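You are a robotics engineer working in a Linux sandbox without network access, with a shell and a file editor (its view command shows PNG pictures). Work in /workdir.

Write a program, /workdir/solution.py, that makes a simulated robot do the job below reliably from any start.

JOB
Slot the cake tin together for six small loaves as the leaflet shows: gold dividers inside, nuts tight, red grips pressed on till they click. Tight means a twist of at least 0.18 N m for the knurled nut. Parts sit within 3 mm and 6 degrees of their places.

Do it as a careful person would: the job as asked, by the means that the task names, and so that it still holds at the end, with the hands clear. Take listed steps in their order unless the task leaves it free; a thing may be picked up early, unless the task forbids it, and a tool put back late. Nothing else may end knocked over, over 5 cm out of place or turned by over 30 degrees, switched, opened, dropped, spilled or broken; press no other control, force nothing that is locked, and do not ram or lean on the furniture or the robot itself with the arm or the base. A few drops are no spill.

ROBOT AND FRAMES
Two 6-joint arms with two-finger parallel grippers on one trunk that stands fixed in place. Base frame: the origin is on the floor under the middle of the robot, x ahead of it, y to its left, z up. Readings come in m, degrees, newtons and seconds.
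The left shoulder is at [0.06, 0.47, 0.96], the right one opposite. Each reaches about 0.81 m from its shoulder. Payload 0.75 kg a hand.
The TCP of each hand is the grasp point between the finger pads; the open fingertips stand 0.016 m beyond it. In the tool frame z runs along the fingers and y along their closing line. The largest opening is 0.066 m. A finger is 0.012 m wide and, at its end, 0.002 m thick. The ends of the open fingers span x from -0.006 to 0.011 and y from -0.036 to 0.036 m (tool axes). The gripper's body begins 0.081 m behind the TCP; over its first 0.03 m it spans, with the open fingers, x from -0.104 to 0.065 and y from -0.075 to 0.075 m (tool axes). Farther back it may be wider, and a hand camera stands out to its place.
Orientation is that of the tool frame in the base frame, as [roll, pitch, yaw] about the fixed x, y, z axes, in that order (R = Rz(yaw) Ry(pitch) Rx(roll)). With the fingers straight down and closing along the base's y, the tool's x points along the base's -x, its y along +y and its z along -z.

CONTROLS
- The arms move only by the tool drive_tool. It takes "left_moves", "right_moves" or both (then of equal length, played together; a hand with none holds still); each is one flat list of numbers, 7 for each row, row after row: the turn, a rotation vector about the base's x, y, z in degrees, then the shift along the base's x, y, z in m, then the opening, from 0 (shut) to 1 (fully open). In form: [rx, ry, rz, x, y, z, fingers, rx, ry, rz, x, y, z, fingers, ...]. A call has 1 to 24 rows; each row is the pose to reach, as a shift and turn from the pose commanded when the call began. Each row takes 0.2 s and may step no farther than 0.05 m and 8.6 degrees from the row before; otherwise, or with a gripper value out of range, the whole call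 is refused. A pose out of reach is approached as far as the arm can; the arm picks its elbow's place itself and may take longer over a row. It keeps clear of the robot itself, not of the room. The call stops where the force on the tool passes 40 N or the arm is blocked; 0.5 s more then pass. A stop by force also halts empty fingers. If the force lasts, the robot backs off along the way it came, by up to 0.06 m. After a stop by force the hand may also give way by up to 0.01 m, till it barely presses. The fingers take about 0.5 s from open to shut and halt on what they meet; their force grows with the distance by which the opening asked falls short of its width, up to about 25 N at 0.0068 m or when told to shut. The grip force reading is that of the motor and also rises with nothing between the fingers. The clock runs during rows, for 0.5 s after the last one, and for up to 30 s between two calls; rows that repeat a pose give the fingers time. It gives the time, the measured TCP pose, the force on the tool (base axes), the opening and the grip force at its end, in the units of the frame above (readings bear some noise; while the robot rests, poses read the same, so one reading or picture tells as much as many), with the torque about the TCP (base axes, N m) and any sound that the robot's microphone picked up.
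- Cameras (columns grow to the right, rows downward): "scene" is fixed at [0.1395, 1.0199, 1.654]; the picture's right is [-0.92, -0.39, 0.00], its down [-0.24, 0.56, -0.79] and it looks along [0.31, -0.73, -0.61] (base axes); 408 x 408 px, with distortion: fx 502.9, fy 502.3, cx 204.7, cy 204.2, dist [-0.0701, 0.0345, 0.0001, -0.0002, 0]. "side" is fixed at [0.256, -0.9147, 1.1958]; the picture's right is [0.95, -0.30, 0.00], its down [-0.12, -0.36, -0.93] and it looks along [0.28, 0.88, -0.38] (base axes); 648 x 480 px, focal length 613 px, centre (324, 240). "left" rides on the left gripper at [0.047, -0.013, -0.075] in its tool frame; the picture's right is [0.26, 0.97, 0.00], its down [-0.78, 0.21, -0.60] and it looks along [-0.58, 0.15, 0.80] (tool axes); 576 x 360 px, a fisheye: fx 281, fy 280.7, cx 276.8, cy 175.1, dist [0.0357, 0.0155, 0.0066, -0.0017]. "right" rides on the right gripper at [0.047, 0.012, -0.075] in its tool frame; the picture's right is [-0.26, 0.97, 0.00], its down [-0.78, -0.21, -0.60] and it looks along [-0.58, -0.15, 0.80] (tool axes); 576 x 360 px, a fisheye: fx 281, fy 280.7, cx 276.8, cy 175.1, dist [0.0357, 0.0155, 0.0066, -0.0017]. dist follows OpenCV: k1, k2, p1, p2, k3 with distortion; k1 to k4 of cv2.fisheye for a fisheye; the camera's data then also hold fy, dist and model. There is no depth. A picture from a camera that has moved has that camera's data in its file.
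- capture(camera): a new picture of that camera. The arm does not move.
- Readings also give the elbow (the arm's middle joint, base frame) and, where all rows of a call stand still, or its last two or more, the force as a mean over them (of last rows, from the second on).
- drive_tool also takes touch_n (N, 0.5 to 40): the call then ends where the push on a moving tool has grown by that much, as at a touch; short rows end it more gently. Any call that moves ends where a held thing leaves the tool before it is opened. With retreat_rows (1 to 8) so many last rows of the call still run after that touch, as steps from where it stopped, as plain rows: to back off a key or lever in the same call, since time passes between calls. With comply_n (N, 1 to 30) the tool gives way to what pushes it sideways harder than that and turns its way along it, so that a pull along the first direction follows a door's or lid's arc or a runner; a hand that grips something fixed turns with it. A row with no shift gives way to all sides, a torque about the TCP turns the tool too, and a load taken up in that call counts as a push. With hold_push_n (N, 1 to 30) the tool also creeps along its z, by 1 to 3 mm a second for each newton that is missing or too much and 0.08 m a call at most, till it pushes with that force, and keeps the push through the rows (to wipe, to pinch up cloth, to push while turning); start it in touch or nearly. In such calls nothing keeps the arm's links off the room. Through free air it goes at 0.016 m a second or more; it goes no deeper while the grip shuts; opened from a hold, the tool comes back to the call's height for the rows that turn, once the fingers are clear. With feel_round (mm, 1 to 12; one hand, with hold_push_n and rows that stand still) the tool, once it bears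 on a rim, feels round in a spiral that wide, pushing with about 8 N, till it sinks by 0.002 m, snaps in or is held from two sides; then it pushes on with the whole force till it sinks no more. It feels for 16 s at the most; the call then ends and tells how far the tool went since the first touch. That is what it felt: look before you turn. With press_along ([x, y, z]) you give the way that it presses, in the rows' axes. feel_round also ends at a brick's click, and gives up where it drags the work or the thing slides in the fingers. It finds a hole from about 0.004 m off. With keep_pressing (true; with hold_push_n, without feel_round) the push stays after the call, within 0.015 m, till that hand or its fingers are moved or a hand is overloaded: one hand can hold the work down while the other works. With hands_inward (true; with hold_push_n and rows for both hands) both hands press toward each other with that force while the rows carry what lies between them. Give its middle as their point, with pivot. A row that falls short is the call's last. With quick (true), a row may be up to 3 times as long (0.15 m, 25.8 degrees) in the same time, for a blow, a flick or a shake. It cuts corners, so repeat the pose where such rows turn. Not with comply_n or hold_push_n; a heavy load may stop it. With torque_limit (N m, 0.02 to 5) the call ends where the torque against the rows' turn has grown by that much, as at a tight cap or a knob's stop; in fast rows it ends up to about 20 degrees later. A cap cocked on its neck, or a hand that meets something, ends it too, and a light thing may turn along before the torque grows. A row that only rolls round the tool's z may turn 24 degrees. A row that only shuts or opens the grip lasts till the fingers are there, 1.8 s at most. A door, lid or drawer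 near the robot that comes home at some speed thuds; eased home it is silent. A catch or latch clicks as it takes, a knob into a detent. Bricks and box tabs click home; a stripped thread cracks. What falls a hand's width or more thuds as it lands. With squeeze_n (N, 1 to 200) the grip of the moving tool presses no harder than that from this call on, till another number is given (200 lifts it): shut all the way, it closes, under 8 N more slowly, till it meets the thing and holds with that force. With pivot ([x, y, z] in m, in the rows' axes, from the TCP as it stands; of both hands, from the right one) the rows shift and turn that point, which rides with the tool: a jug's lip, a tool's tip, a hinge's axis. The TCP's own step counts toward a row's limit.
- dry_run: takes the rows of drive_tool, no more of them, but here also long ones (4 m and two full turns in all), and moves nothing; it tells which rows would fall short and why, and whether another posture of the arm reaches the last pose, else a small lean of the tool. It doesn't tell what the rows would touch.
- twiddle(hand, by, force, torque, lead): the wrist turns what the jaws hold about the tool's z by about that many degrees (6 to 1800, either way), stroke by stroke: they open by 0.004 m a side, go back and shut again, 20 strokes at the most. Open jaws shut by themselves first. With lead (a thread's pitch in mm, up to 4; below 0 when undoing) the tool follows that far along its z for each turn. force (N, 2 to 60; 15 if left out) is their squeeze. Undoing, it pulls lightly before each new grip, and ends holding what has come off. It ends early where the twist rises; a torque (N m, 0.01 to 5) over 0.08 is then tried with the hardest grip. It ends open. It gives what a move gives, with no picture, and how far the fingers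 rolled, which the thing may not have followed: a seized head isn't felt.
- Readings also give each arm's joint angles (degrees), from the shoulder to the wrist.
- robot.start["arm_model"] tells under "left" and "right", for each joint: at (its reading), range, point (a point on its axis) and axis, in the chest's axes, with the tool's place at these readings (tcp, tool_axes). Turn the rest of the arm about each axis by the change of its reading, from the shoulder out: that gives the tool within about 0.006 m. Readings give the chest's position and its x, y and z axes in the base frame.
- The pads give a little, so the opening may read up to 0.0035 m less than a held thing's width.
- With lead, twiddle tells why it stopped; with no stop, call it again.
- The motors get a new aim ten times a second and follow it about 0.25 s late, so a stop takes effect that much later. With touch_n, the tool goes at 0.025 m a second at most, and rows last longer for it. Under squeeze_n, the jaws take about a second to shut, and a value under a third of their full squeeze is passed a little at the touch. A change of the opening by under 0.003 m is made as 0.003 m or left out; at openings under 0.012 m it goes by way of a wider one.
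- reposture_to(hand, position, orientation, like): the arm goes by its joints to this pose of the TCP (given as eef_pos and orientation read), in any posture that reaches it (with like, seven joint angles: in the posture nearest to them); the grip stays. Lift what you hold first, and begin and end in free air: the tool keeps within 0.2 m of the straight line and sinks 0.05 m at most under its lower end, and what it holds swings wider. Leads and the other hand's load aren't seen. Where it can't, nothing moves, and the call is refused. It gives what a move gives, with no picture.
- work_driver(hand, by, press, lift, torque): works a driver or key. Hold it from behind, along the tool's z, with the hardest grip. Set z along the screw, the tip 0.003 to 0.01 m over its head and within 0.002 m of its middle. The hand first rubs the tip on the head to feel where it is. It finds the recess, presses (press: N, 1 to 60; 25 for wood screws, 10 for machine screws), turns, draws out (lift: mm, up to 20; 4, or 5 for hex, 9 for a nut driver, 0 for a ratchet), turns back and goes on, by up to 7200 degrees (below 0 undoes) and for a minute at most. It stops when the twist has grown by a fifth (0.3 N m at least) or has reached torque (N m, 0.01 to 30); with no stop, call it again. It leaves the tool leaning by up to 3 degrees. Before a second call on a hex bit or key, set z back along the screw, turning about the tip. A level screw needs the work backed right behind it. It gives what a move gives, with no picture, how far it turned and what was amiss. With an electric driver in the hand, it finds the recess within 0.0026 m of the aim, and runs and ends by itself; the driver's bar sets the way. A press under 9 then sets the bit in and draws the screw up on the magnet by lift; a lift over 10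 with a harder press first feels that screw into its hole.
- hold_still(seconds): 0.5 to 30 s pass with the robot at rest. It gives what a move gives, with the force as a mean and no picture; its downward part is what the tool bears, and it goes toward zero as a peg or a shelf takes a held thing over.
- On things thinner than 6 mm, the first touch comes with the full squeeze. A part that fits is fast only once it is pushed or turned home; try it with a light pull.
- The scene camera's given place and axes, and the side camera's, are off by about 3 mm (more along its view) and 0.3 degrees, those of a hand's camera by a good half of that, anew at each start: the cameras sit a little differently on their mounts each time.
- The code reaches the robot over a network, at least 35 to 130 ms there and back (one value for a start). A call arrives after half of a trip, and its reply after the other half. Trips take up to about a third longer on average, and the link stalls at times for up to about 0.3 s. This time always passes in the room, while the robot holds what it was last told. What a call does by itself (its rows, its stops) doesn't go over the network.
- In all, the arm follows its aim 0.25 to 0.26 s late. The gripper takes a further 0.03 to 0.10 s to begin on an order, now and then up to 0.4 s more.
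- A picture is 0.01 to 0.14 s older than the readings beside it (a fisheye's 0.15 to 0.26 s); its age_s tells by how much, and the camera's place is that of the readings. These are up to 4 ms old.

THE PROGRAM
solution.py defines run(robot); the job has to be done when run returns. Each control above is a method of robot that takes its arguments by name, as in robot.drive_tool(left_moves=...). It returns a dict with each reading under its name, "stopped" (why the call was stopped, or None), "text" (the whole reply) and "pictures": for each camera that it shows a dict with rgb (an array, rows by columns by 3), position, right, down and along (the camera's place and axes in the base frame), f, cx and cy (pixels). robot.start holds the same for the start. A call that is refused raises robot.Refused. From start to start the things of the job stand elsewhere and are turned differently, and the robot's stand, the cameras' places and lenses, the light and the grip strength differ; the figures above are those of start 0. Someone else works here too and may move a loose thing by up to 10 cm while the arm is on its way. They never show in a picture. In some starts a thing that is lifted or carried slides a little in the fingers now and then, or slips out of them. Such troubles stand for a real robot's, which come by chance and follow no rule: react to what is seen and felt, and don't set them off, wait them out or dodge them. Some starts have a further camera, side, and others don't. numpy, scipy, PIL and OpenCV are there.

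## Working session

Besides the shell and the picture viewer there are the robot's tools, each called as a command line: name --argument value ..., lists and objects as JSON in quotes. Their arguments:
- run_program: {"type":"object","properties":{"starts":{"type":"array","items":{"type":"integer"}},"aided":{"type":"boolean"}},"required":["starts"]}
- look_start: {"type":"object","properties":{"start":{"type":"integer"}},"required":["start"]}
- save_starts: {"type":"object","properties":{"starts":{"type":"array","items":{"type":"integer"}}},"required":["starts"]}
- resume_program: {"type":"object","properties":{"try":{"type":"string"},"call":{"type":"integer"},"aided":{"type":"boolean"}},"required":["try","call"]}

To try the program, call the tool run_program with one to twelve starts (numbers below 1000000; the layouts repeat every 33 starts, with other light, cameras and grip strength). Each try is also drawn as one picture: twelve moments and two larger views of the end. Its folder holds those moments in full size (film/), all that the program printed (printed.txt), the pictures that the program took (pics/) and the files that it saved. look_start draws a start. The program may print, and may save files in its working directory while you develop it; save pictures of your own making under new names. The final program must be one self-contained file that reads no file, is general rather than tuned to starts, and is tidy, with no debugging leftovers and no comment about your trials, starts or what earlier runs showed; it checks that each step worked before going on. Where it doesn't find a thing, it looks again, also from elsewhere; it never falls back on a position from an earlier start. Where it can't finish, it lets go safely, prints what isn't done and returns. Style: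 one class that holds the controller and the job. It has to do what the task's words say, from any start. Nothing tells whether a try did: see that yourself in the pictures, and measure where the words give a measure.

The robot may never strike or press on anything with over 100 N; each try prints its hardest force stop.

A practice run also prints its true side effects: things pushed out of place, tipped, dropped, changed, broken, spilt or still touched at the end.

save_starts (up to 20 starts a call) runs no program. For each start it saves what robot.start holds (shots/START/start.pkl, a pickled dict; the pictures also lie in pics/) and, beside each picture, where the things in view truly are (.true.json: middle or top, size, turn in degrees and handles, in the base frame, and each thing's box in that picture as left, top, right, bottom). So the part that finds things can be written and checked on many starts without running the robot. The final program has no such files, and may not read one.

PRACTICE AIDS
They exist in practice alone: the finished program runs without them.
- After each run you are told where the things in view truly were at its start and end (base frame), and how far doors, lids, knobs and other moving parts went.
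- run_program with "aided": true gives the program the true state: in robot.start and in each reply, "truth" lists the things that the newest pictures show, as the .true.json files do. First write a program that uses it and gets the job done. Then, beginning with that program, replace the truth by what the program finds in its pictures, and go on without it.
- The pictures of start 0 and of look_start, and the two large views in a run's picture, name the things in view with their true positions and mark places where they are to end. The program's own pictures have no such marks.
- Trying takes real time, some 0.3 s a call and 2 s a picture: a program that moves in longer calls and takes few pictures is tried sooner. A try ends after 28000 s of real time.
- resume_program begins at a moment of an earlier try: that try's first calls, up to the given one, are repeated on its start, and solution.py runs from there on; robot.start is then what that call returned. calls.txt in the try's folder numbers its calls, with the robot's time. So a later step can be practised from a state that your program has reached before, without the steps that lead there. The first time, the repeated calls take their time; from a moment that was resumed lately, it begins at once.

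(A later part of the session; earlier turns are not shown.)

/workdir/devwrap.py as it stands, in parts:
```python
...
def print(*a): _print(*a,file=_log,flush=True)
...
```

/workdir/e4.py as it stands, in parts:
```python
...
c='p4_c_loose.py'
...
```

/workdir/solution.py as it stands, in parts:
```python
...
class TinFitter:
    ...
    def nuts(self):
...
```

run_program --starts '[234,238,244,247,250,252,253,256,257,259,261,262]'

```text
start 234: the program ran to its end; ended at 1556 s after 1071 calls; force stops 0; side effects: none; picture: runs/085_start234/film.png
truly, at the start (base frame, m): tin floor plate middle [0.476, -0.025, 0.782], turned -87.0 degrees; side wall middle [0.515, 0.28, 0.783], turned -90.0 degrees; side wall middle [0.625, 0.28, 0.783], turned -90.0 degrees; middle divider middle [0.57, 0.28, 0.783], turned -90.0 degrees; end wall middle [0.505, -0.223, 0.783], turned -1.0 degrees; end wall middle [0.504, -0.343, 0.783], turned -1.0 degrees; cross divider middle [0.505, -0.283, 0.783], turned -1.0 degrees; cross divider middle [0.503, -0.403, 0.783], turned -1.0 degrees; knurled nut middle [0.518, 0.478, 0.747], turned 177.0 degrees; knurled nut middle [0.366, 0.464, 0.747], turned 74.0 degrees; knurled nut middle [0.375, 0.247, 0.755], turned -90.0 degrees; knurled nut middle [0.414, 0.154, 0.755], turned -114.0 degrees; tin grip middle [0.402, 0.405, 0.756], turned -54.0 degrees; tin grip middle [0.454, 0.206, 0.756], turned -32.0 degrees; small wall stand middle [0.495, 0.28, 0.754], turned -90.0 degrees; large wall stand middle [0.504, -0.313, 0.754], turned -91.0 degrees
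truly, at the end (base frame, m): tin floor plate middle [0.397, 0.006, 0.782], turned 93.0 degrees; side wall middle [0.487, 0.009, 0.779], turned 93.0 degrees; side wall middle [0.307, 0.002, 0.779], turned 92.0 degrees; middle divider middle [0.397, 0.006, 0.779], turned 93.0 degrees; end wall middle [0.394, 0.095, 0.779], turned -178.0 degrees; end wall middle [0.402, -0.084, 0.779], turned -178.0 degrees; cross divider middle [0.396, 0.036, 0.779], turned -178.0 degrees; cross divider middle [0.399, -0.024, 0.779], turned -178.0 degrees; knurled nut middle [0.5, -0.089, 0.821], turned 145.0 degrees; knurled nut middle [0.491, 0.108, 0.821], turned 12.0 degrees; knurled nut middle [0.303, -0.097, 0.821], turned 113.0 degrees; knurled nut middle [0.294, 0.1, 0.821], turned 11.0 degrees; tin grip middle [0.307, 0.002, 0.812], turned -89.0 degrees; tin grip middle [0.487, 0.009, 0.812], turned -88.0 degrees; large wall stand middle [0.504, -0.349, 0.754], turned -90.0 degrees; small wall stand middle [0.495, 0.28, 0.754], turned -90.0 degrees

start 238: the program ran to its end; ended at 1613 s after 1066 calls; force stops 0; side effects: none; picture: runs/085_start238/film.png
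truly, at the start (base frame, m): tin floor plate middle [0.441, -0.068, 0.782], turned 7.0 degrees; side wall middle [0.515, 0.23, 0.783], turned -90.0 degrees; side wall middle [0.625, 0.23, 0.783], turned -90.0 degrees; middle divider middle [0.57, 0.23, 0.783], turned -90.0 degrees; end wall middle [0.487, -0.283, 0.783], turned -4.0 degrees; end wall middle [0.478, -0.402, 0.783], turned -4.0 degrees; cross divider middle [0.482, -0.343, 0.783], turned -4.0 degrees; cross divider middle [0.474, -0.462, 0.783], turned -4.0 degrees; knurled nut middle [0.326, 0.314, 0.752], turned 159.0 degrees; knurled nut middle [0.501, 0.403, 0.747], turned 85.0 degrees; knurled nut middle [0.392, 0.189, 0.755], turned -95.0 degrees; knurled nut middle [0.456, 0.126, 0.755], turned 3.0 degrees; tin grip middle [0.345, 0.377, 0.752], turned 2.0 degrees; tin grip middle [0.429, 0.184, 0.756], turned -90.0 degrees; small wall stand middle [0.495, 0.23, 0.754], turned -90.0 degrees; large wall stand middle [0.48, -0.372, 0.754], turned -94.0 degrees
truly, at the end (base frame, m): tin floor plate middle [0.399, -0.068, 0.782], turned 123.0 degrees; side wall middle [0.474, -0.019, 0.779], turned 123.0 degrees; side wall middle [0.323, -0.117, 0.779], turned 123.0 degrees; middle divider middle [0.399, -0.068, 0.779], turned 123.0 degrees; end wall middle [0.35, 0.007, 0.779], turned -147.0 degrees; end wall middle [0.448, -0.144, 0.779], turned -147.0 degrees; cross divider middle [0.383, -0.043, 0.779], turned -147.0 degrees; cross divider middle [0.415, -0.093, 0.779], turned -147.0 degrees; knurled nut middle [0.428, 0.068, 0.821], turned -141.0 degrees; knurled nut middle [0.535, -0.097, 0.821], turned -18.0 degrees; knurled nut middle [0.37, -0.204, 0.821], turned 124.0 degrees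; knurled nut middle [0.262, -0.039, 0.821], turned 114.0 degrees; tin grip middle [0.323, -0.117, 0.812], turned 123.0 degrees; tin grip middle [0.474, -0.019, 0.812], turned -57.0 degrees; large wall stand middle [0.478, -0.406, 0.754], turned -93.0 degrees; small wall stand middle [0.496, 0.236, 0.754], turned -90.0 degrees

start 244: the program ran to its end; ended at 1660 s after 1188 calls; force stops 0; side effects: none; picture: runs/085_start244/film.png
truly, at the start (base frame, m): tin floor plate middle [0.584, -0.109, 0.782], turned -92.0 degrees; side wall middle [0.615, 0.18, 0.783], turned -90.0 degrees; side wall middle [0.725, 0.18, 0.783], turned -90.0 degrees; middle divider middle [0.67, 0.18, 0.783], turned -90.0 degrees; end wall middle [0.593, -0.327, 0.783], turned -4.0 degrees; end wall middle [0.585, -0.446, 0.783], turned -4.0 degrees; cross divider middle [0.589, -0.386, 0.783], turned -4.0 degrees; cross divider middle [0.581, -0.506, 0.783], turned -4.0 degrees; knurled nut middle [0.451, 0.283, 0.755], turned -177.0 degrees; knurled nut middle [0.553, 0.247, 0.755], turned -115.0 degrees; knurled nut middle [0.45, 0.111, 0.755], turned -3.0 degrees; knurled nut middle [0.507, 0.052, 0.755], turned -119.0 degrees; tin grip middle [0.48, 0.345, 0.748], turned 62.0 degrees; tin grip middle [0.543, 0.125, 0.759], turned -90.0 degrees; small wall stand middle [0.595, 0.18, 0.754], turned -90.0 degrees
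truly, at the end (base frame, m): tin floor plate middle [0.494, -0.094, 0.782], turned -91.0 degrees; side wall middle [0.404, -0.092, 0.779], turned -91.0 degrees; side wall middle [0.585, -0.095, 0.779], turned -91.0 degrees; middle divider middle [0.495, -0.093, 0.779], turned -91.0 degrees; end wall middle [0.494, -0.183, 0.779], turned -1.0 degrees; end wall middle [0.496, -0.003, 0.779], turned -1.0 degrees; cross divider middle [0.494, -0.123, 0.779], turned -1.0 degrees; cross divider middle [0.495, -0.063, 0.779], turned -1.0 degrees; knurled nut middle [0.394, -0.191, 0.821], turned -55.0 degrees; knurled nut middle [0.398, 0.006, 0.821], turned -39.0 degrees; knurled nut middle [0.591, -0.194, 0.821], turned -143.0 degrees; knurled nut middle [0.595, 0.003, 0.821], turned -90.0 degrees; tin grip middle [0.404, -0.092, 0.812], turned 89.0 degrees; tin grip middle [0.585, -0.095, 0.812], turned -91.0 degrees; large wall stand middle [0.584, -0.455, 0.754], turned -93.0 degrees
Trouble: the wall has slipped out of the fingers

start 247: the program ran to its end; ended at 1605 s after 1161 calls; force stops 0; side effects: none; picture: runs/085_start247/film.png
truly, at the start (base frame, m): tin floor plate middle [0.544, 0.035, 0.782], turned -97.0 degrees; side wall middle [0.565, 0.33, 0.783], turned -90.0 degrees; side wall middle [0.675, 0.33, 0.783], turned -90.0 degrees; middle divider middle [0.62, 0.33, 0.783], turned -90.0 degrees; end wall middle [0.549, -0.175, 0.783], turned -2.0 degrees; end wall middle [0.545, -0.295, 0.783], turned -2.0 degrees; cross divider middle [0.547, -0.235, 0.783], turned -2.0 degrees; cross divider middle [0.543, -0.355, 0.783], turned -2.0 degrees; knurled nut middle [0.511, 0.353, 0.755], turned -176.0 degrees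; knurled nut middle [0.41, 0.513, 0.747], turned 116.0 degrees; knurled nut middle [0.425, 0.297, 0.755], turned -90.0 degrees; knurled nut middle [0.38, 0.237, 0.754], turned 138.0 degrees; tin grip middle [0.366, 0.382, 0.748], turned -111.0 degrees; tin grip middle [0.493, 0.275, 0.759], turned -90.0 degrees; small wall stand middle [0.545, 0.33, 0.754], turned -90.0 degrees; large wall stand middle [0.546, -0.265, 0.754], turned -92.0 degrees
truly, at the end (base frame, m): tin floor plate middle [0.439, 0.061, 0.782], turned 175.0 degrees; side wall middle [0.447, 0.15, 0.779], turned 175.0 degrees; side wall middle [0.431, -0.029, 0.779], turned 175.0 degrees; middle divider middle [0.439, 0.061, 0.779], turned 175.0 degrees; end wall middle [0.349, 0.069, 0.779], turned -95.0 degrees; end wall middle [0.528, 0.052, 0.779], turned -95.0 degrees; cross divider middle [0.409, 0.064, 0.779], turned -95.0 degrees; cross divider middle [0.469, 0.058, 0.779], turned -95.0 degrees; knurled nut middle [0.546, 0.15, 0.821], turned -124.0 degrees; knurled nut middle [0.332, -0.028, 0.821], turned 145.0 degrees; knurled nut middle [0.35, 0.168, 0.821], turned -43.0 degrees; knurled nut middle [0.528, -0.046, 0.821], turned 49.0 degrees; tin grip middle [0.447, 0.15, 0.812], turned -6.0 degrees; tin grip middle [0.431, -0.029, 0.812], turned -5.0 degrees; small wall stand middle [0.506, 0.333, 0.754], turned -89.0 degrees; large wall stand middle [0.546, -0.306, 0.754], turned -91.0 degrees

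start 250: the program ran to its end; ended at 1675 s after 1153 calls; force stops 0; side effects: none; picture: runs/085_start250/film.png
truly, at the start (base frame, m): tin floor plate middle [0.577, -0.008, 0.782], turned -95.0 degrees; side wall middle [0.615, 0.28, 0.783], turned -90.0 degrees; side wall middle [0.725, 0.28, 0.783], turned -90.0 degrees; middle divider middle [0.67, 0.28, 0.783], turned -90.0 degrees; end wall middle [0.571, -0.23, 0.783], turned 11.0 degrees; end wall middle [0.593, -0.348, 0.783], turned 11.0 degrees; cross divider middle [0.582, -0.289, 0.783], turned 11.0 degrees; cross divider middle [0.604, -0.407, 0.783], turned 11.0 degrees; knurled nut middle [0.533, 0.488, 0.747], turned 63.0 degrees; knurled nut middle [0.565, 0.329, 0.755], turned -70.0 degrees; knurled nut middle [0.475, 0.247, 0.755], turned -90.0 degrees; knurled nut middle [0.427, 0.189, 0.752], turned 109.0 degrees; tin grip middle [0.575, 0.397, 0.756], turned -84.0 degrees; tin grip middle [0.55, 0.234, 0.756], turned -139.0 degrees; small wall stand middle [0.595, 0.28, 0.754], turned -90.0 degrees; large wall stand middle [0.587, -0.318, 0.754], turned -79.0 degrees
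truly, at the end (base frame, m): tin floor plate middle [0.448, -0.025, 0.782], turned 123.0 degrees; side wall middle [0.523, 0.024, 0.779], turned 123.0 degrees; side wall middle [0.372, -0.074, 0.779], turned 123.0 degrees; middle divider middle [0.448, -0.025, 0.779], turned 123.0 degrees; end wall middle [0.398, 0.05, 0.779], turned -147.0 degrees; end wall middle [0.497, -0.1, 0.779], turned -147.0 degrees; cross divider middle [0.431, 0.001, 0.779], turned -147.0 degrees; cross divider middle [0.464, -0.05, 0.779], turned -147.0 degrees; knurled nut middle [0.312, 0.003, 0.821], turned 134.0 degrees; knurled nut middle [0.585, -0.054, 0.821], turned -105.0 degrees; knurled nut middle [0.477, 0.111, 0.821], turned -50.0 degrees; knurled nut middle [0.42, -0.162, 0.821], turned -37.0 degrees; tin grip middle [0.523, 0.024, 0.812], turned -57.0 degrees; tin grip middle [0.372, -0.074, 0.812], turned -58.0 degrees; large wall stand middle [0.59, -0.329, 0.754], turned -78.0 degrees; small wall stand middle [0.563, 0.279, 0.754], turned -91.0 degrees

start 252: the program ran to its end; ended at 1670 s after 1113 calls; force stops 0; side effects: none; picture: runs/085_start252/film.png
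truly, at the start (base frame, m): tin floor plate middle [0.54, 0.022, 0.782], turned -89.0 degrees; side wall middle [0.565, 0.33, 0.783], turned -90.0 degrees; side wall middle [0.675, 0.33, 0.783], turned -90.0 degrees; middle divider middle [0.62, 0.33, 0.783], turned -90.0 degrees; end wall middle [0.54, -0.184, 0.783], turned -3.0 degrees; end wall middle [0.533, -0.303, 0.783], turned -3.0 degrees; cross divider middle [0.536, -0.244, 0.783], turned -3.0 degrees; cross divider middle [0.529, -0.363, 0.783], turned -3.0 degrees; knurled nut middle [0.475, 0.438, 0.755], turned 151.0 degrees; knurled nut middle [0.425, 0.375, 0.755], turned 105.0 degrees; knurled nut middle [0.405, 0.289, 0.755], turned 85.0 degrees; knurled nut middle [0.456, 0.223, 0.755], turned -38.0 degrees; tin grip middle [0.417, 0.455, 0.756], turned -46.0 degrees; tin grip middle [0.508, 0.284, 0.756], turned 5.0 degrees; small wall stand middle [0.545, 0.33, 0.754], turned -90.0 degrees; large wall stand middle [0.535, -0.273, 0.754], turned -93.0 degrees
truly, at the end (base frame, m): tin floor plate middle [0.423, 0.052, 0.782], turned 170.0 degrees; side wall middle [0.438, 0.141, 0.779], turned 170.0 degrees; side wall middle [0.406, -0.037, 0.779], turned 170.0 degrees; middle divider middle [0.422, 0.052, 0.779], turned 170.0 degrees; end wall middle [0.334, 0.068, 0.779], turned -100.0 degrees; end wall middle [0.511, 0.036, 0.779], turned -100.0 degrees; cross divider middle [0.392, 0.057, 0.779], turned -100.0 degrees; cross divider middle [0.452, 0.047, 0.779], turned -100.0 degrees; knurled nut middle [0.344, 0.167, 0.821], turned -160.0 degrees; knurled nut middle [0.502, -0.062, 0.821], turned 35.0 degrees; knurled nut middle [0.308, -0.027, 0.821], turned 120.0 degrees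; knurled nut middle [0.537, 0.132, 0.821], turned 66.0 degrees; tin grip middle [0.438, 0.141, 0.812], turned -10.0 degrees; tin grip middle [0.406, -0.036, 0.812], turned 170.0 degrees; small wall stand middle [0.526, 0.329, 0.754], turned -91.0 degrees; large wall stand middle [0.532, -0.307, 0.754], turned -92.0 degrees

start 253: the program ran to its end; ended at 1897 s after 1315 calls; force stops 0; side effects: none; picture: runs/085_start253/film.png
truly, at the start (base frame, m): tin floor plate middle [0.568, -0.127, 0.782], turned -89.0 degrees; side wall middle [0.565, 0.18, 0.783], turned -90.0 degrees; side wall middle [0.675, 0.18, 0.783], turned -90.0 degrees; middle divider middle [0.62, 0.18, 0.783], turned -90.0 degrees; end wall middle [0.54, -0.326, 0.783], turned 4.0 degrees; end wall middle [0.548, -0.446, 0.783], turned 4.0 degrees; cross divider middle [0.544, -0.386, 0.783], turned 4.0 degrees; cross divider middle [0.552, -0.506, 0.783], turned 4.0 degrees; knurled nut middle [0.412, 0.343, 0.747], turned -62.0 degrees; knurled nut middle [0.428, 0.249, 0.755], turned -130.0 degrees; knurled nut middle [0.425, 0.147, 0.755], turned -90.0 degrees; knurled nut middle [0.447, 0.034, 0.752], turned 18.0 degrees; tin grip middle [0.51, 0.296, 0.756], turned 53.0 degrees; tin grip middle [0.513, 0.146, 0.756], turned 25.0 degrees; small wall stand middle [0.545, 0.18, 0.754], turned -90.0 degrees
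truly, at the end (base frame, m): tin floor plate middle [0.44, -0.121, 0.782], turned 157.0 degrees; side wall middle [0.475, -0.038, 0.779], turned 157.0 degrees; side wall middle [0.404, -0.204, 0.779], turned 157.0 degrees; middle divider middle [0.44, -0.121, 0.779], turned 157.0 degrees; end wall middle [0.357, -0.086, 0.779], turned -113.0 degrees; end wall middle [0.523, -0.156, 0.779], turned -113.0 degrees; cross divider middle [0.412, -0.11, 0.779], turned -113.0 degrees; cross divider middle [0.468, -0.133, 0.779], turned -113.0 degrees; knurled nut middle [0.31, -0.173, 0.821], turned 89.0 degrees; knurled nut middle [0.492, -0.25, 0.821], turned 122.0 degrees; knurled nut middle [0.387, 0.008, 0.821], turned -42.0 degrees; knurled nut middle [0.569, -0.069, 0.821], turned 80.0 degrees; tin grip middle [0.404, -0.204, 0.812], turned -23.0 degrees; tin grip middle [0.475, -0.038, 0.812], turned -22.0 degrees; large wall stand middle [0.548, -0.434, 0.754], turned -85.0 degrees

start 256: the program ran to its end; ended at 1681 s after 1139 calls; force stops 0; side effects: none; picture: runs/085_start256/film.png
truly, at the start (base frame, m): tin floor plate middle [0.531, 0.032, 0.782], turned -98.0 degrees; side wall middle [0.565, 0.33, 0.783], turned -90.0 degrees; side wall middle [0.675, 0.33, 0.783], turned -90.0 degrees; middle divider middle [0.62, 0.33, 0.783], turned -90.0 degrees; end wall middle [0.52, -0.185, 0.783], turned 2.0 degrees; end wall middle [0.525, -0.305, 0.783], turned 2.0 degrees; cross divider middle [0.522, -0.245, 0.783], turned 2.0 degrees; cross divider middle [0.527, -0.365, 0.783], turned 2.0 degrees; knurled nut middle [0.437, 0.534, 0.747], turned -68.0 degrees; knurled nut middle [0.373, 0.426, 0.752], turned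 54.0 degrees; knurled nut middle [0.393, 0.296, 0.755], turned 89.0 degrees; knurled nut middle [0.482, 0.222, 0.755], turned -146.0 degrees; tin grip middle [0.541, 0.483, 0.753], turned 70.0 degrees; tin grip middle [0.538, 0.294, 0.756], turned 98.0 degrees; small wall stand middle [0.545, 0.33, 0.754], turned -90.0 degrees; large wall stand middle [0.524, -0.275, 0.754], turned -88.0 degrees
truly, at the end (base frame, m): tin floor plate middle [0.448, 0.057, 0.782], turned 173.0 degrees; side wall middle [0.459, 0.146, 0.779], turned 173.0 degrees; side wall middle [0.435, -0.033, 0.779], turned 173.0 degrees; middle divider middle [0.447, 0.056, 0.779], turned 173.0 degrees; end wall middle [0.358, 0.067, 0.779], turned -97.0 degrees; end wall middle [0.537, 0.045, 0.779], turned -97.0 degrees; cross divider middle [0.417, 0.06, 0.779], turned -98.0 degrees; cross divider middle [0.477, 0.052, 0.779], turned -98.0 degrees; knurled nut middle [0.338, -0.029, 0.821], turned -37.0 degrees; knurled nut middle [0.534, -0.053, 0.821], turned -46.0 degrees; knurled nut middle [0.363, 0.167, 0.821], turned 150.0 degrees; knurled nut middle [0.558, 0.142, 0.821], turned -31.0 degrees; tin grip middle [0.459, 0.146, 0.812], turned -8.0 degrees; tin grip middle [0.435, -0.033, 0.812], turned 173.0 degrees; small wall stand middle [0.505, 0.332, 0.754], turned -90.0 degrees; large wall stand middle [0.523, -0.291, 0.754], turned -87.0 degrees
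Trouble: the tin hasn't stayed still

start 257: the program ran to its end; ended at 1431 s after 992 calls; force stops 0; side effects: none; picture: runs/085_start257/film.png
truly, at the start (base frame, m): tin floor plate middle [0.491, 0.024, 0.782], turned -89.0 degrees; side wall middle [0.514, 0.327, 0.783], turned -90.0 degrees; side wall middle [0.624, 0.327, 0.783], turned -90.0 degrees; middle divider middle [0.569, 0.327, 0.783], turned -90.0 degrees; end wall middle [0.49, -0.17, 0.783], turned -3.0 degrees; end wall middle [0.483, -0.289, 0.783], turned -3.0 degrees; cross divider middle [0.486, -0.23, 0.783], turned -3.0 degrees; cross divider middle [0.479, -0.349, 0.783], turned -3.0 degrees; knurled nut middle [0.413, 0.46, 0.755], turned -60.0 degrees; knurled nut middle [0.328, 0.421, 0.753], turned -141.0 degrees; knurled nut middle [0.374, 0.293, 0.755], turned -90.0 degrees; knurled nut middle [0.401, 0.204, 0.755], turned 10.0 degrees; tin grip middle [0.448, 0.411, 0.756], turned 9.0 degrees; tin grip middle [0.427, 0.299, 0.756], turned 8.0 degrees; large wall stand middle [0.485, -0.259, 0.754], turned -93.0 degrees; small wall stand middle [0.494, 0.327, 0.754], turned -90.0 degrees
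truly, at the end (base frame, m): tin floor plate middle [0.4, 0.051, 0.782], turned -178.0 degrees; side wall middle [0.396, 0.141, 0.779], turned -178.0 degrees; side wall middle [0.403, -0.039, 0.779], turned -178.0 degrees; middle divider middle [0.4, 0.051, 0.779], turned -178.0 degrees; end wall middle [0.309, 0.047, 0.779], turned -87.0 degrees; end wall middle [0.489, 0.054, 0.779], turned -88.0 degrees; cross divider middle [0.37, 0.05, 0.779], turned -88.0 degrees; cross divider middle [0.43, 0.052, 0.779], turned -88.0 degrees; knurled nut middle [0.502, -0.043, 0.821], turned -144.0 degrees; knurled nut middle [0.305, -0.051, 0.821], turned -125.0 degrees; knurled nut middle [0.494, 0.154, 0.821], turned -29.0 degrees; knurled nut middle [0.298, 0.146, 0.821], turned 78.0 degrees; tin grip middle [0.396, 0.141, 0.812], turned 2.0 degrees; tin grip middle [0.403, -0.039, 0.812], turned 2.0 degrees; small wall stand middle [0.494, 0.327, 0.754], turned -90.0 degrees; large wall stand middle [0.484, -0.3, 0.754], turned -92.0 degrees

start 259: the program ran to its end; ended at 1753 s after 1258 calls; force stops 0; side effects: none; picture: runs/085_start259/film.png
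truly, at the start (base frame, m): tin floor plate middle [0.611, -0.025, 0.782], turned -86.0 degrees; side wall middle [0.615, 0.28, 0.783], turned -90.0 degrees; side wall middle [0.725, 0.28, 0.783], turned -90.0 degrees; middle divider middle [0.67, 0.28, 0.783], turned -90.0 degrees; end wall middle [0.585, -0.233, 0.783], turned 7.0 degrees; end wall middle [0.599, -0.352, 0.783], turned 7.0 degrees; cross divider middle [0.592, -0.292, 0.783], turned 7.0 degrees; cross divider middle [0.606, -0.411, 0.783], turned 7.0 degrees; knurled nut middle [0.563, 0.386, 0.755], turned 114.0 degrees; knurled nut middle [0.565, 0.313, 0.755], turned 9.0 degrees; knurled nut middle [0.453, 0.214, 0.755], turned 0.0 degrees; knurled nut middle [0.473, 0.151, 0.755], turned -115.0 degrees; tin grip middle [0.456, 0.483, 0.748], turned 71.0 degrees; tin grip middle [0.567, 0.244, 0.756], turned 66.0 degrees; small wall stand middle [0.595, 0.28, 0.754], turned -90.0 degrees; large wall stand middle [0.596, -0.322, 0.754], turned -83.0 degrees
truly, at the end (base frame, m): tin floor plate middle [0.496, -0.024, 0.782], turned 148.0 degrees; side wall middle [0.544, 0.052, 0.779], turned 148.0 degrees; side wall middle [0.449, -0.101, 0.779], turned 148.0 degrees; middle divider middle [0.497, -0.024, 0.779], turned 148.0 degrees; end wall middle [0.42, 0.023, 0.779], turned -122.0 degrees; end wall middle [0.573, -0.072, 0.779], turned -122.0 degrees; cross divider middle [0.471, -0.008, 0.779], turned -122.0 degrees; cross divider middle [0.522, -0.041, 0.779], turned -122.0 degrees; knurled nut middle [0.632, 0.007, 0.821], turned 56.0 degrees; knurled nut middle [0.528, -0.16, 0.821], turned -90.0 degrees; knurled nut middle [0.465, 0.112, 0.821], turned -32.0 degrees;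 knurled nut middle [0.36, -0.056, 0.821], turned -22.0 degrees; tin grip middle [0.544, 0.052, 0.812], turned 148.0 degrees; tin grip middle [0.449, -0.101, 0.812], turned 147.0 degrees; small wall stand middle [0.561, 0.278, 0.754], turned -91.0 degrees; large wall stand middle [0.597, -0.331, 0.754], turned -82.0 degrees

start 261: the program ran to its end; ended at 1634 s after 1138 calls; force stops 0; side effects: none; picture: runs/085_start261/film.png
truly, at the start (base frame, m): tin floor plate middle [0.458, -0.1, 0.782], turned -90.0 degrees; side wall middle [0.467, 0.223, 0.783], turned -89.0 degrees; side wall middle [0.577, 0.225, 0.783], turned -89.0 degrees; middle divider middle [0.522, 0.224, 0.783], turned -89.0 degrees; end wall middle [0.451, -0.285, 0.783], turned 0.0 degrees; end wall middle [0.451, -0.405, 0.783], turned 0.0 degrees; cross divider middle [0.451, -0.345, 0.783], turned 0.0 degrees; cross divider middle [0.451, -0.465, 0.783], turned 0.0 degrees; knurled nut middle [0.274, 0.289, 0.751], turned -61.0 degrees; knurled nut middle [0.316, 0.349, 0.755], turned -51.0 degrees; knurled nut middle [0.298, 0.176, 0.755], turned 68.0 degrees; knurled nut middle [0.365, 0.121, 0.755], turned -156.0 degrees; tin grip middle [0.422, 0.31, 0.756], turned 50.0 degrees; tin grip middle [0.427, 0.192, 0.756], turned 25.0 degrees; small wall stand middle [0.447, 0.223, 0.754], turned -89.0 degrees; large wall stand middle [0.451, -0.375, 0.754], turned -90.0 degrees
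truly, at the end (base frame, m): tin floor plate middle [0.393, -0.071, 0.782], turned 126.0 degrees; side wall middle [0.467, -0.02, 0.779], turned 126.0 degrees; side wall middle [0.32, -0.124, 0.779], turned 126.0 degrees; middle divider middle [0.394, -0.072, 0.779], turned 126.0 degrees; end wall middle [0.34, 0.001, 0.779], turned -145.0 degrees; end wall middle [0.447, -0.145, 0.779], turned -145.0 degrees; cross divider middle [0.376, -0.048, 0.779], turned -144.0 degrees; cross divider middle [0.411, -0.096, 0.779], turned -144.0 degrees; knurled nut middle [0.256, -0.049, 0.821], turned 6.0 degrees; knurled nut middle [0.371, -0.208, 0.821], turned -165.0 degrees; knurled nut middle [0.416, 0.067, 0.821], turned 74.0 degrees; knurled nut middle [0.531, -0.093, 0.821], turned 97.0 degrees; tin grip middle [0.32, -0.124, 0.812], turned -53.0 degrees; tin grip middle [0.467, -0.02, 0.812], turned -54.0 degrees; large wall stand middle [0.452, -0.401, 0.754], turned -89.0 degrees; small wall stand middle [0.447, 0.233, 0.754], turned -88.0 degrees
Trouble: the tin hasn't stayed still

start 262: the program ran to its end; ended at 1538 s after 1025 calls; force stops 0; side effects: none; picture: runs/085_start262/film.png
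truly, at the start (base frame, m): tin floor plate middle [0.382, -0.068, 0.782], turned 172.0 degrees; side wall middle [0.465, 0.23, 0.783], turned -90.0 degrees; side wall middle [0.575, 0.23, 0.783], turned -90.0 degrees; middle divider middle [0.52, 0.23, 0.783], turned -90.0 degrees; end wall middle [0.435, -0.269, 0.783], turned 0.0 degrees; end wall middle [0.435, -0.389, 0.783], turned 0.0 degrees; cross divider middle [0.435, -0.329, 0.783], turned 0.0 degrees; cross divider middle [0.435, -0.449, 0.783], turned 0.0 degrees; knurled nut middle [0.302, 0.342, 0.755], turned -117.0 degrees; knurled nut middle [0.324, 0.444, 0.747], turned 153.0 degrees; knurled nut middle [0.325, 0.197, 0.755], turned -90.0 degrees; knurled nut middle [0.276, 0.124, 0.752], turned 3.0 degrees; tin grip middle [0.455, 0.386, 0.752], turned -35.0 degrees; tin grip middle [0.381, 0.195, 0.756], turned -35.0 degrees; small wall stand middle [0.445, 0.23, 0.754], turned -90.0 degrees; checked tea towel middle [0.657, 0.474, 0.762], its own corners [[0.574, 0.546, 0.745], [0.574, 0.413, 0.745], [0.73, 0.406, 0.78], [0.7, 0.546, 0.746]], 21% lying open
truly, at the end (base frame, m): tin floor plate middle [0.401, -0.072, 0.782], turned -57.0 degrees; side wall middle [0.477, -0.022, 0.779], turned 123.0 degrees; side wall middle [0.325, -0.119, 0.779], turned 123.0 degrees; middle divider middle [0.401, -0.071, 0.779], turned 123.0 degrees; end wall middle [0.352, 0.005, 0.779], turned -147.0 degrees; end wall middle [0.45, -0.147, 0.779], turned -148.0 degrees; cross divider middle [0.384, -0.045, 0.779], turned -147.0 degrees; cross divider middle [0.417, -0.096, 0.779], turned -148.0 degrees; knurled nut middle [0.537, -0.101, 0.821], turned -133.0 degrees; knurled nut middle [0.431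, 0.065, 0.821], turned 94.0 degrees; knurled nut middle [0.372, -0.208, 0.821], turned 127.0 degrees; knurled nut middle [0.265, -0.042, 0.821], turned 27.0 degrees; tin grip middle [0.477, -0.022, 0.812], turned -58.0 degrees; tin grip middle [0.325, -0.119, 0.812], turned -56.0 degrees; large wall stand middle [0.435, -0.397, 0.754], turned -89.0 degrees; small wall stand middle [0.445, 0.23, 0.754], turned -90.0 degrees
```

```bash
cd /workdir && cat > judge.py <<'E'
import numpy as np,sys
# rows: start | plate, 2 side, middle, 2 end, 2 cross, 4 nuts, 2 grips as x,y,yaw (mm, deg)
for row in open(sys.argv[1]):
    s,rest=row.split('|'); A=np.array([[float(v) for v in p.split()] for p in rest.split(';')])
    P=A[0]; nuts=A[8:12,:2]-P[:2]
    yaw=np.radians(P[2]); ang=np.arctan2(nuts[:,1],nuts[:,0])-yaw-np.pi/4
    yaw+=np.mean((ang+np.pi/4)%(np.pi/2)-np.pi/4)
    R=np.array([[np.cos(yaw),-np.sin(yaw)],[np.sin(yaw),np.cos(yaw)]]); L=(A[1:,:2]-P[:2])@R
    seats=[[(0,90),(0,-90)]]*2+[[(0,0)]]+[[(90,0),(-90,0)]]*2+[[(30,0),(-30,0)]]*2+[[(i*98.5,j*98.5) for i in(1,-1) for j in (1,-1)]]*4+[[(0,90),(0,-90)]]*2
    d=[np.linalg.norm(np.array(S)-l,axis=1) for S,l in zip(seats,L)]; e=np.array([x.min() for x in d]); k=[x.argmin() for x in d]
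    distinct=all(len(set(k[a:b]))==b-a for a,b in((0,2),(3,5),(5,7),(7,11),(11,13)))
    want=np.array([0,0,0,90,90,90,90,0,0]); t=np.abs((np.r_[A[1:8,2],A[12:,2]]-P[2]-want+90)%180-90)
    print(s,'walls %.1f nuts %.1f grips %.1f mm, turn %.0f deg'%(e[:7].max(),e[7:11].max(),e[11:].max(),t.max()),distinct)
E
cat > end085.txt <<'E'
234|397 6 93;487 9 93;307 2 92;397 6 93;394 95 -178;402 -84 -178;396 36 -178;399 -24 -178;500 -89 0;491 108 0;303 -97 0;294 100 0;307 2 -89;487 9 -88
238|399 -68 123;474 -19 123;323 -117 123;399 -68 123;350 7 -147;448 -144 -147;383 -43 -147;415 -93 -147;428 68 0;535 -97 0;370 -204 0;262 -39 0;323 -117 123;474 -19 -57
244|494 -94 -91;404 -92 -91;585 -95 -91;495 -93 -91;494 -183 -1;496 -3 -1;494 -123 -1;495 -63 -1;394 -191 0;398 6 0;591 -194 0;595 3 0;404 -92 89;585 -95 -91
247|439 61 175;447 150 175;431 -29 175;439 61 175;349 69 -95;528 52 -95;409 64 -95;469 58 -95;546 150 0;332 -28 0;350 168 0;528 -46 0;447 150 -6;431 -29 -5
250|448 -25 123;523 24 123;372 -74 123;448 -25 123;398 50 -147;497 -100 -147;431 1 -147;464 -50 -147;312 3 0;585 -54 0;477 111 0;420 -162 0;523 24 -57;372 -74 -58
252|423 52 170;438 141 170;406 -37 170;422 52 170;334 68 -100;511 36 -100;392 57 -100;452 47 -100;344 167 0;502 -62 0;308 -27 0;537 132 0;438 141 -10;406 -36 170
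253|440 -121 157;475 -38 157;404 -204 157;440 -121 157;357 -86 -113;523 -156 -113;412 -110 -113;468 -133 -113;310 -173 0;492 -250 0;387 8 0;569 -69 0;404 -204 -23;475 -38 -22
256|448 57 173;459 146 173;435 -33 173;447 56 173;358 67 -97;537 45 -97;417 60 -98;477 52 -98;338 -29 0;534 -53 0;363 167 0;558 142 0;459 146 -8;435 -33 173
257|400 51 -178;396 141 -178;403 -39 -178;400 51 -178;309 47 -87;489 54 -88;370 50 -88;430 52 -88;502 -43 0;305 -51 0;494 154 0;298 146 0;396 141 2;403 -39 2
259|496 -24 148;544 52 148;449 -101 148;497 -24 148;420 23 -122;573 -72 -122;471 -8 -122;522 -41 -122;632 7 0;528 -160 0;465 112 0;360 -56 0;544 52 148;449 -101 147
261|393 -71 126;467 -20 126;320 -124 126;394 -72 126;340 1 -145;447 -145 -145;376 -48 -144;411 -96 -144;256 -49 0;371 -208 0;416 67 0;531 -93 0;320 -124 -53;467 -20 -54
262|401 -72 -57;477 -22 123;325 -119 123;401 -71 123;352 5 -147;450 -147 -148;384 -45 -147;417 -96 -148;537 -101 0;431 65 0;372 -208 0;265 -42 0;477 -22 -58;325 -119 -56
E
python judge.py end085.txt; sed -n '600,612p' runs/085_start256/calls.txt | cut -c1-260; cmp solution.py final_085.py && echo same
```

```text
234 walls 1.3 nuts 0.9 grips 0.9 mm, turn 2 deg True
238 walls 0.5 nuts 0.8 grips 0.5 mm, turn 0 deg True
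244 walls 1.9 nuts 0.8 grips 1.2 mm, turn 0 deg True
247 walls 1.0 nuts 0.1 grips 0.7 mm, turn 1 deg True
250 walls 1.1 nuts 0.8 grips 0.8 mm, turn 1 deg True
252 walls 1.5 nuts 0.9 grips 1.2 mm, turn 0 deg True
253 walls 0.9 nuts 0.9 grips 0.9 mm, turn 1 deg True
256 walls 1.9 nuts 0.5 grips 1.9 mm, turn 1 deg True
257 walls 1.2 nuts 0.9 grips 0.5 mm, turn 1 deg True
259 walls 1.2 nuts 0.6 grips 0.9 mm, turn 1 deg True
261 walls 1.9 nuts 0.9 grips 1.9 mm, turn 1 deg True
262 walls 1.9 nuts 1.0 grips 1.8 mm, turn 1 deg True
600 829.9 s drive_tool
601 830.2 s capture
602 831.2 s drive_tool
603 832.1 s drive_tool
604 833.5 s drive_tool
605 834.7 s drive_tool
606 835.9 s drive_tool
607 841.5 s drive_tool
608 843.3 s drive_tool
609 843.6 s capture
610 844.5 s capture
611 844.6 s capture
612 846.7 s drive_tool
same
```

View /workdir/runs/085_start244/film.png

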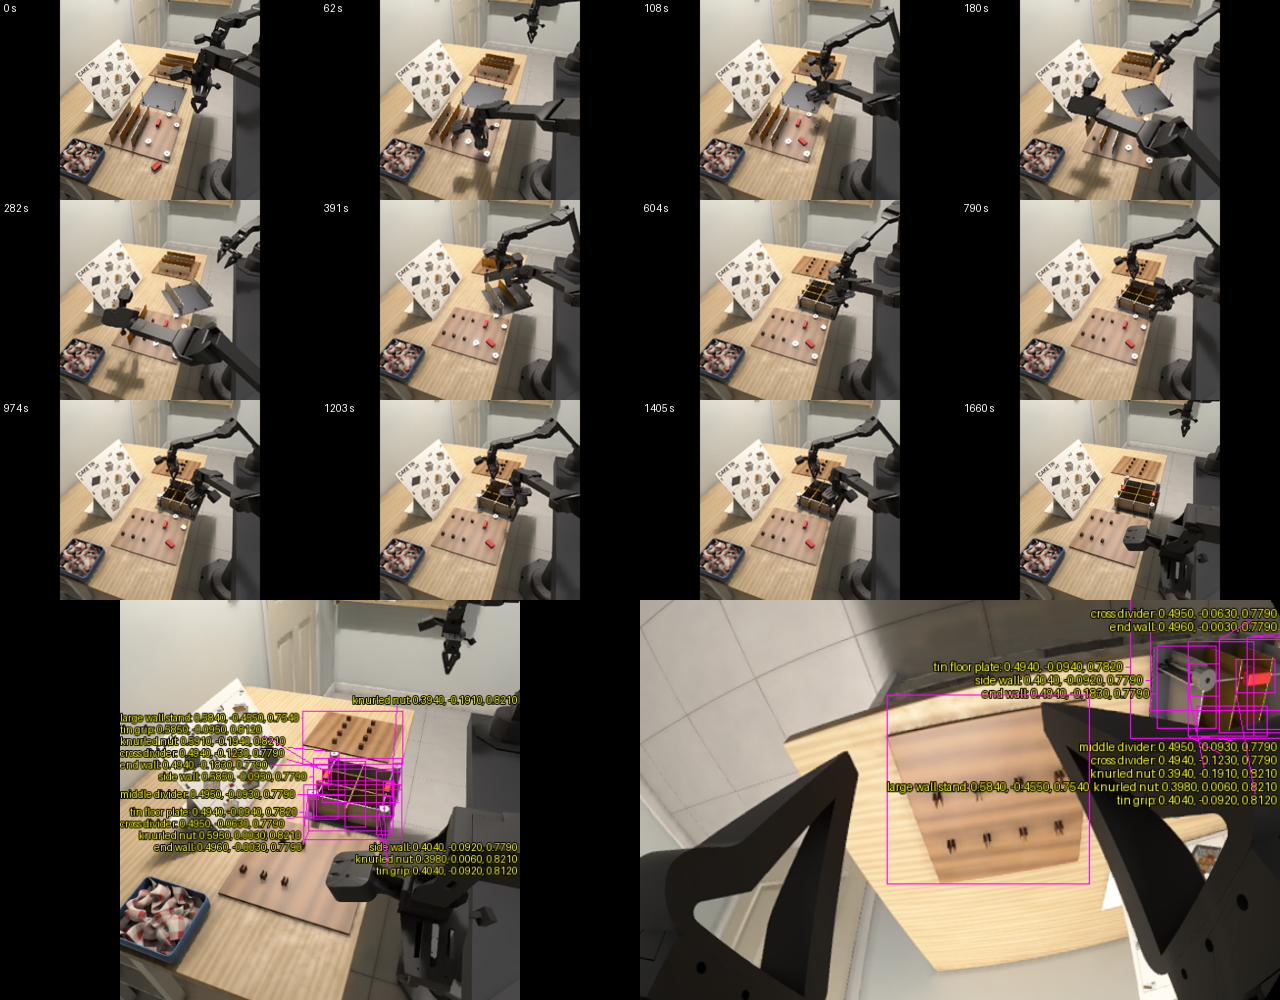

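```bash
cd /workdir && ls runs/085_start244/film | head -40 | tr '\n' ' '; echo; ls runs/085_start244/pics | head -8 | tr '\n' ' '; ls runs/085_start244/pics | tail -6 | tr '\n' ' '; echo; cat pc.py; for s in 256 261; do echo == $s; grep -vE "s (drive_tool|capture)$" runs/085_start$s/calls.txt | cut -c1-100 | tr '\n' ';'; echo; ls runs/085_start$s/pics | grep scene.png | tr '\n' ' '; done; grep -B12 -A3 "stop\] 999s row" runs/084_start138/log.txt | cut -c1-220 | tail -12; diff <(grep -n "squeeze" bak12/p4_d_tin.py bak12/p4_f_nuts.py | cut -d: -f3-) <(grep -n "squeeze" p4_d_tin.py p4_f_nuts.py| cut -d: -f3-)
```

```text
00_0s.png 01_62s.png 02_108s.png 03_180s.png 04_282s.png 05_391s.png 06_604s.png 07_790s.png 08_974s.png 09_1203s.png 10_1405s.png 11_1660s.png 
000_left.json 000_left.png 000_right.json 000_right.png 000_scene.json 000_scene.png 000_side.json 000_side.png 990_left.json 990_left.png 991_right.json 991_right.png 993_left.json 993_left.png 
# pc.py run cols from to [cam] [every] -> montage of pictures taken by calls from..to
import sys,glob,os,cv2,numpy as np
run,cols,a,b=sys.argv[1],*map(int,sys.argv[2:5]); cam=sys.argv[5] if len(sys.argv)>5 else ''; ev=int(sys.argv[6]) if len(sys.argv)>6 else 1
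F=[f for f in sorted(glob.glob(f'/workdir/runs/{run}/pics/*.png'),key=lambda s:int(os.path.basename(s).split('_')[0])) if not os.path.basename(f).startswith('000')]
caps=[l.split()[:2] for l in open(f'/workdir/runs/{run}/calls.txt') if 'capture' in l][-len(F):]
I=[]
for f,(n,t) in [(f,c) for f,c in zip(F,caps) if a<=int(c[0])+1<=b and cam in os.path.basename(f)][::ev]:
    im=cv2.imread(f); s=min(480/im.shape[1],300/im.shape[0]); im=cv2.resize(im,None,fx=s,fy=s,interpolation=cv2.INTER_AREA); c=np.zeros((300,480,3),np.uint8); c[:im.shape[0],:im.shape[1]]=im
    cv2.putText(c,'#%d %ss %s'%(int(n)+1,t,os.path.basename(f)[:-4]),(4,16),0,0.55,(0,255,255),2); I.append(c)
print(len(I))
while len(I)%cols: I.append(I[0]*0)
cv2.imwrite('/workdir/v/a.png',np.vstack([np.hstack(I[i:i+cols]) for i in range(0,len(I),cols)]))
== 256
1 0.9 s reposture_to;2 1.6 s reposture_to;505 700.8 s reposture_to;506 701.6 s reposture_to;596 823.4 s reposture_to;686 976.5 s reposture_to;687 977.3 s reposture_to;796 1154.8 s reposture_to;799 1157.5 s reposture_to;800 1158.3 s reposture_to;958 1398.9 s reposture_to;959 1399.7 s reposture_to;
000_scene.png 006_scene.png 012_scene.png == 261
1 0.8 s reposture_to;2 1.6 s reposture_to;504 670.3 s reposture_to;507 673.0 s reposture_to;508 673.7 s reposture_to;607 823.2 s reposture_to;608 823.9 s reposture_to;771 1069.7 s reposture_to;772 1070.5 s reposture_to;891 1241.8 s reposture_to;958 1341.1 s reposture_to;959 1341.8 s reposture_to;
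000_scene.png 006_scene.png 012_scene.png 476_scene.png  854s #617    (-3) 5.1 (+0) 4.3 (+3) 3.5 (-1) 2.6 (-2) -157:17/9 -151:18/10 -144:15/3 -60:13/6 23:10/5 107:20/8 162:4/-2 | z 0.7 twist 0.07 walk [ 0.4 -0.  -0.8] gap 24.0
 876s #627    (-2) -143:8/4 -58:6/4 25:7/3 108:12/5 161:22/11 | z 0.3 twist 0.04 walk [ 0.9  0.7 -0.5] gap 24.0
 892s #641    (-0) -129:17/19 -126:24/22 -123:25/25 -121:29/24 -118:19/22 -115:19/20 -110:5/9 | z 1.1 twist 0.21 walk [-0.   0.9  0.4] gap 25.3
 905s #655    (-1) -157:10/12 -150:14/10 -143:-5/-1 -140:3/-15S -135:29/24 -133:32/28 -131:37/37 | z 0.3 twist 0.27 walk [-0.7  1.8  0.7] gap 24.1
 912s #664 nut True ['-', '157@821', '-', '104@821'] [4.  3.4 0. ] y0.2 t0 grid [0.5 0.9 0.2] max 1.6
== checkpoint 6 call 665 t=914
 962s #701   lower left 3.2 [-0.1  0. ] Fz 7.4
 968s #706   started True [3.7 4.1] gap 0.8 up 0.5 n827
   [stop] 999s row 17 (left hand): the held thing left the tool; the commanded 
   [stop] 999s ft hand): the held thing left the tool; the commanded pose is no
   look 734 l 0.31 n389 strain 1.8 88 18 8 - - 14 12 12 - 6 - - 23
1019s #737  find_again floor plate True [ 20.2 -17.5] [4.1 2.6 0. ] y0.3 t0
1c1
<                                          opening=width + 0.018, squeeze=12 if corner.part else 200))
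---
>                                          opening=width + 0.018, squeeze=13 if corner.part else 200))
3,4c3
<             # So light a squeeze would slip before it could undo a nut.
<             track.squeeze = 8 if track.width > NUT_RADIUS else track.squeeze
---
>             self.fingers(0, arm, squeeze=SNUG_SQUEEZE)
```

```bash
cd /workdir && sed -n '588,600p' runs/085_start256/calls.txt | tr '\n' ';'; echo; sed -n '884,904p' runs/085_start261/calls.txt | tr '\n' ';'; python pc.py 085_start256 4 583 602 && cp v/a.png v/b.png && python pc.py 085_start261 4 878 897 left && python - <<'E'
import cv2,numpy as np
a,b=cv2.imread('/workdir/v/b.png'),cv2.imread('/workdir/v/a.png')
cv2.imwrite('/workdir/v/c.png',np.vstack([a,b]))
E
```

```text
588 813.0 s drive_tool;589 813.7 s drive_tool;590 815.2 s drive_tool;591 816.2 s drive_tool;592 817.2 s drive_tool;593 818.2 s drive_tool;594 821.6 s drive_tool;595 822.6 s drive_tool;596 823.4 s reposture_to;597 823.7 s capture;598 824.7 s drive_tool;599 825.9 s drive_tool;600 829.9 s drive_tool;
884 1230.2 s drive_tool;885 1230.5 s capture;886 1231.7 s drive_tool;887 1232.4 s drive_tool;888 1233.2 s drive_tool;889 1235.5 s drive_tool;890 1241.1 s drive_tool;891 1241.8 s reposture_to;892 1243.2 s drive_tool;893 1247.2 s drive_tool;894 1247.5 s capture;895 1248.5 s drive_tool;896 1249.5 s drive_tool;897 1250.6 s drive_tool;898 1251.8 s drive_tool;899 1252.9 s drive_tool;900 1258.3 s drive_tool;901 1260.5 s drive_tool;902 1260.8 s capture;903 1262.8 s drive_tool;904 1263.1 s capture;3
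3
```

View /workdir/v/c.png

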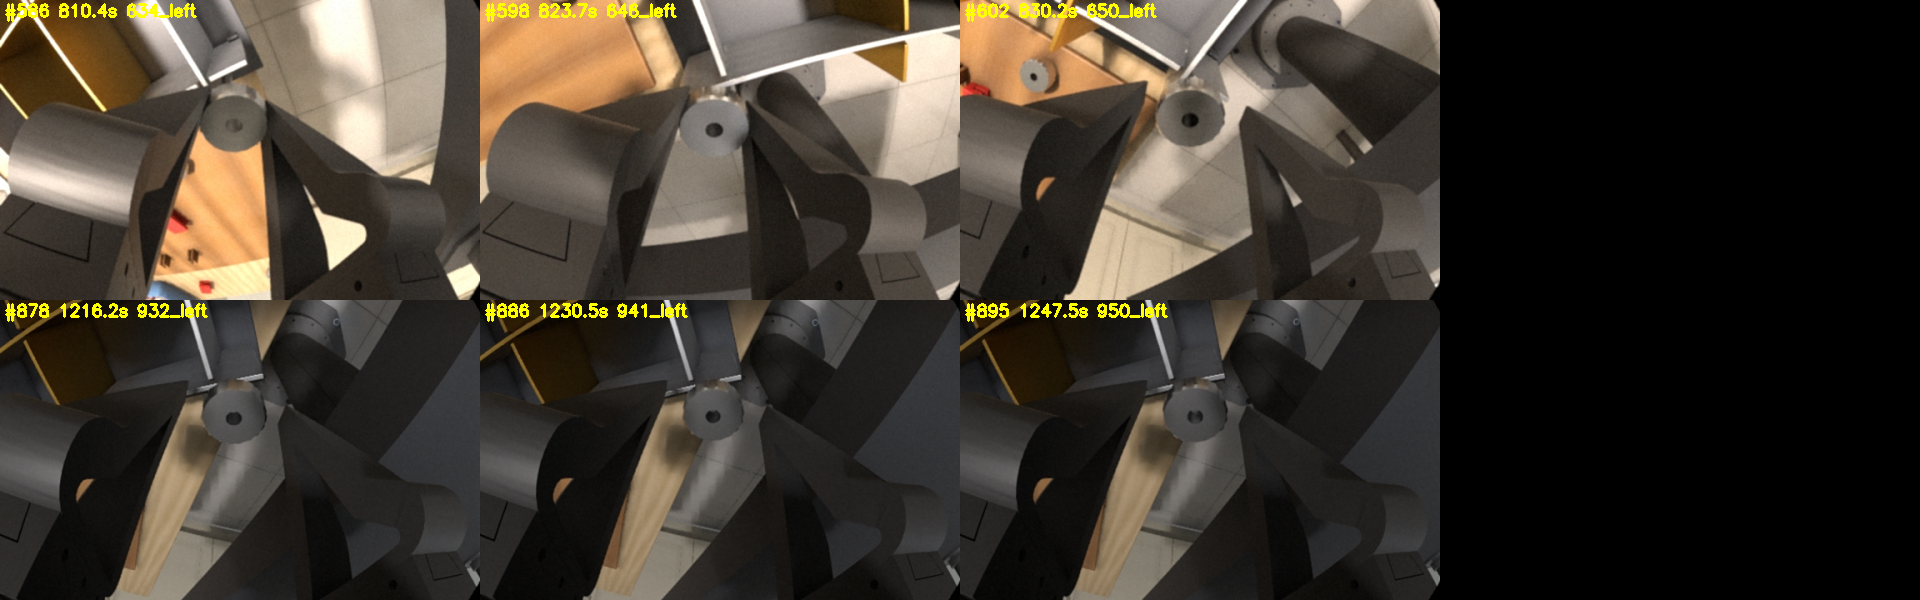

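```bash
cd /workdir && cat > solution.py <<'E'
def run(robot):
    s = robot.start
    print({k: s.get(k) for k in ("clock", "stopped", "left_finger_gap", "right_finger_gap", "right_eef_pos", "left_eef_pos")})
E
```

```text
(no output)
```

resume_program --try "085_start256" --call 593

```text
start 256: the program ran to its end; ended at 818 s after 0 calls; force stops 0; side effects: tin nut1 is still touched; tin nut2 is still touched; picture: runs/086_start256/film.png
truly, at the start (base frame, m): tin floor plate middle [0.531, 0.032, 0.782], turned -98.0 degrees; side wall middle [0.565, 0.33, 0.783], turned -90.0 degrees; side wall middle [0.675, 0.33, 0.783], turned -90.0 degrees; middle divider middle [0.62, 0.33, 0.783], turned -90.0 degrees; end wall middle [0.52, -0.185, 0.783], turned 2.0 degrees; end wall middle [0.525, -0.305, 0.783], turned 2.0 degrees; cross divider middle [0.522, -0.245, 0.783], turned 2.0 degrees; cross divider middle [0.527, -0.365, 0.783], turned 2.0 degrees; knurled nut middle [0.437, 0.534, 0.747], turned -68.0 degrees; knurled nut middle [0.373, 0.426, 0.752], turned 54.0 degrees; knurled nut middle [0.393, 0.296, 0.755], turned 89.0 degrees; knurled nut middle [0.482, 0.222, 0.755], turned -146.0 degrees; tin grip middle [0.541, 0.483, 0.753], turned 70.0 degrees; tin grip middle [0.538, 0.294, 0.756], turned 98.0 degrees; small wall stand middle [0.545, 0.33, 0.754], turned -90.0 degrees; large wall stand middle [0.524, -0.275, 0.754], turned -88.0 degrees
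truly, at the end (base frame, m): tin floor plate middle [0.452, 0.057, 0.782], turned -178.0 degrees; side wall middle [0.448, 0.146, 0.779], turned -178.0 degrees; side wall middle [0.454, -0.034, 0.779], turned -178.0 degrees; middle divider middle [0.451, 0.056, 0.779], turned -178.0 degrees; end wall middle [0.361, 0.052, 0.779], turned -88.0 degrees; end wall middle [0.541, 0.06, 0.779], turned -88.0 degrees; cross divider middle [0.421, 0.055, 0.779], turned -88.0 degrees; cross divider middle [0.482, 0.057, 0.779], turned -88.0 degrees; knurled nut middle [0.437, 0.534, 0.747], turned -68.0 degrees; knurled nut middle [0.554, -0.038, 0.821], turned -36.0 degrees; knurled nut middle [0.349, 0.151, 0.827], turned 163.0 degrees; knurled nut middle [0.443, 0.224, 0.755], turned -146.0 degrees; tin grip middle [0.594, 0.552, 0.748], turned 67.0 degrees; tin grip middle [0.498, 0.296, 0.756], turned 98.0 degrees; small wall stand middle [0.505, 0.332, 0.754], turned -90.0 degrees; large wall stand middle [0.523, -0.291, 0.754], turned -87.0 degrees
{'clock': 818.2, 'stopped': None, 'left_finger_gap': 0.0245, 'right_finger_gap': 0.025, 'right_eef_pos': [0.5526, -0.0424, 0.8421], 'left_eef_pos': [0.3515, 0.1543, 0.8347]}
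```

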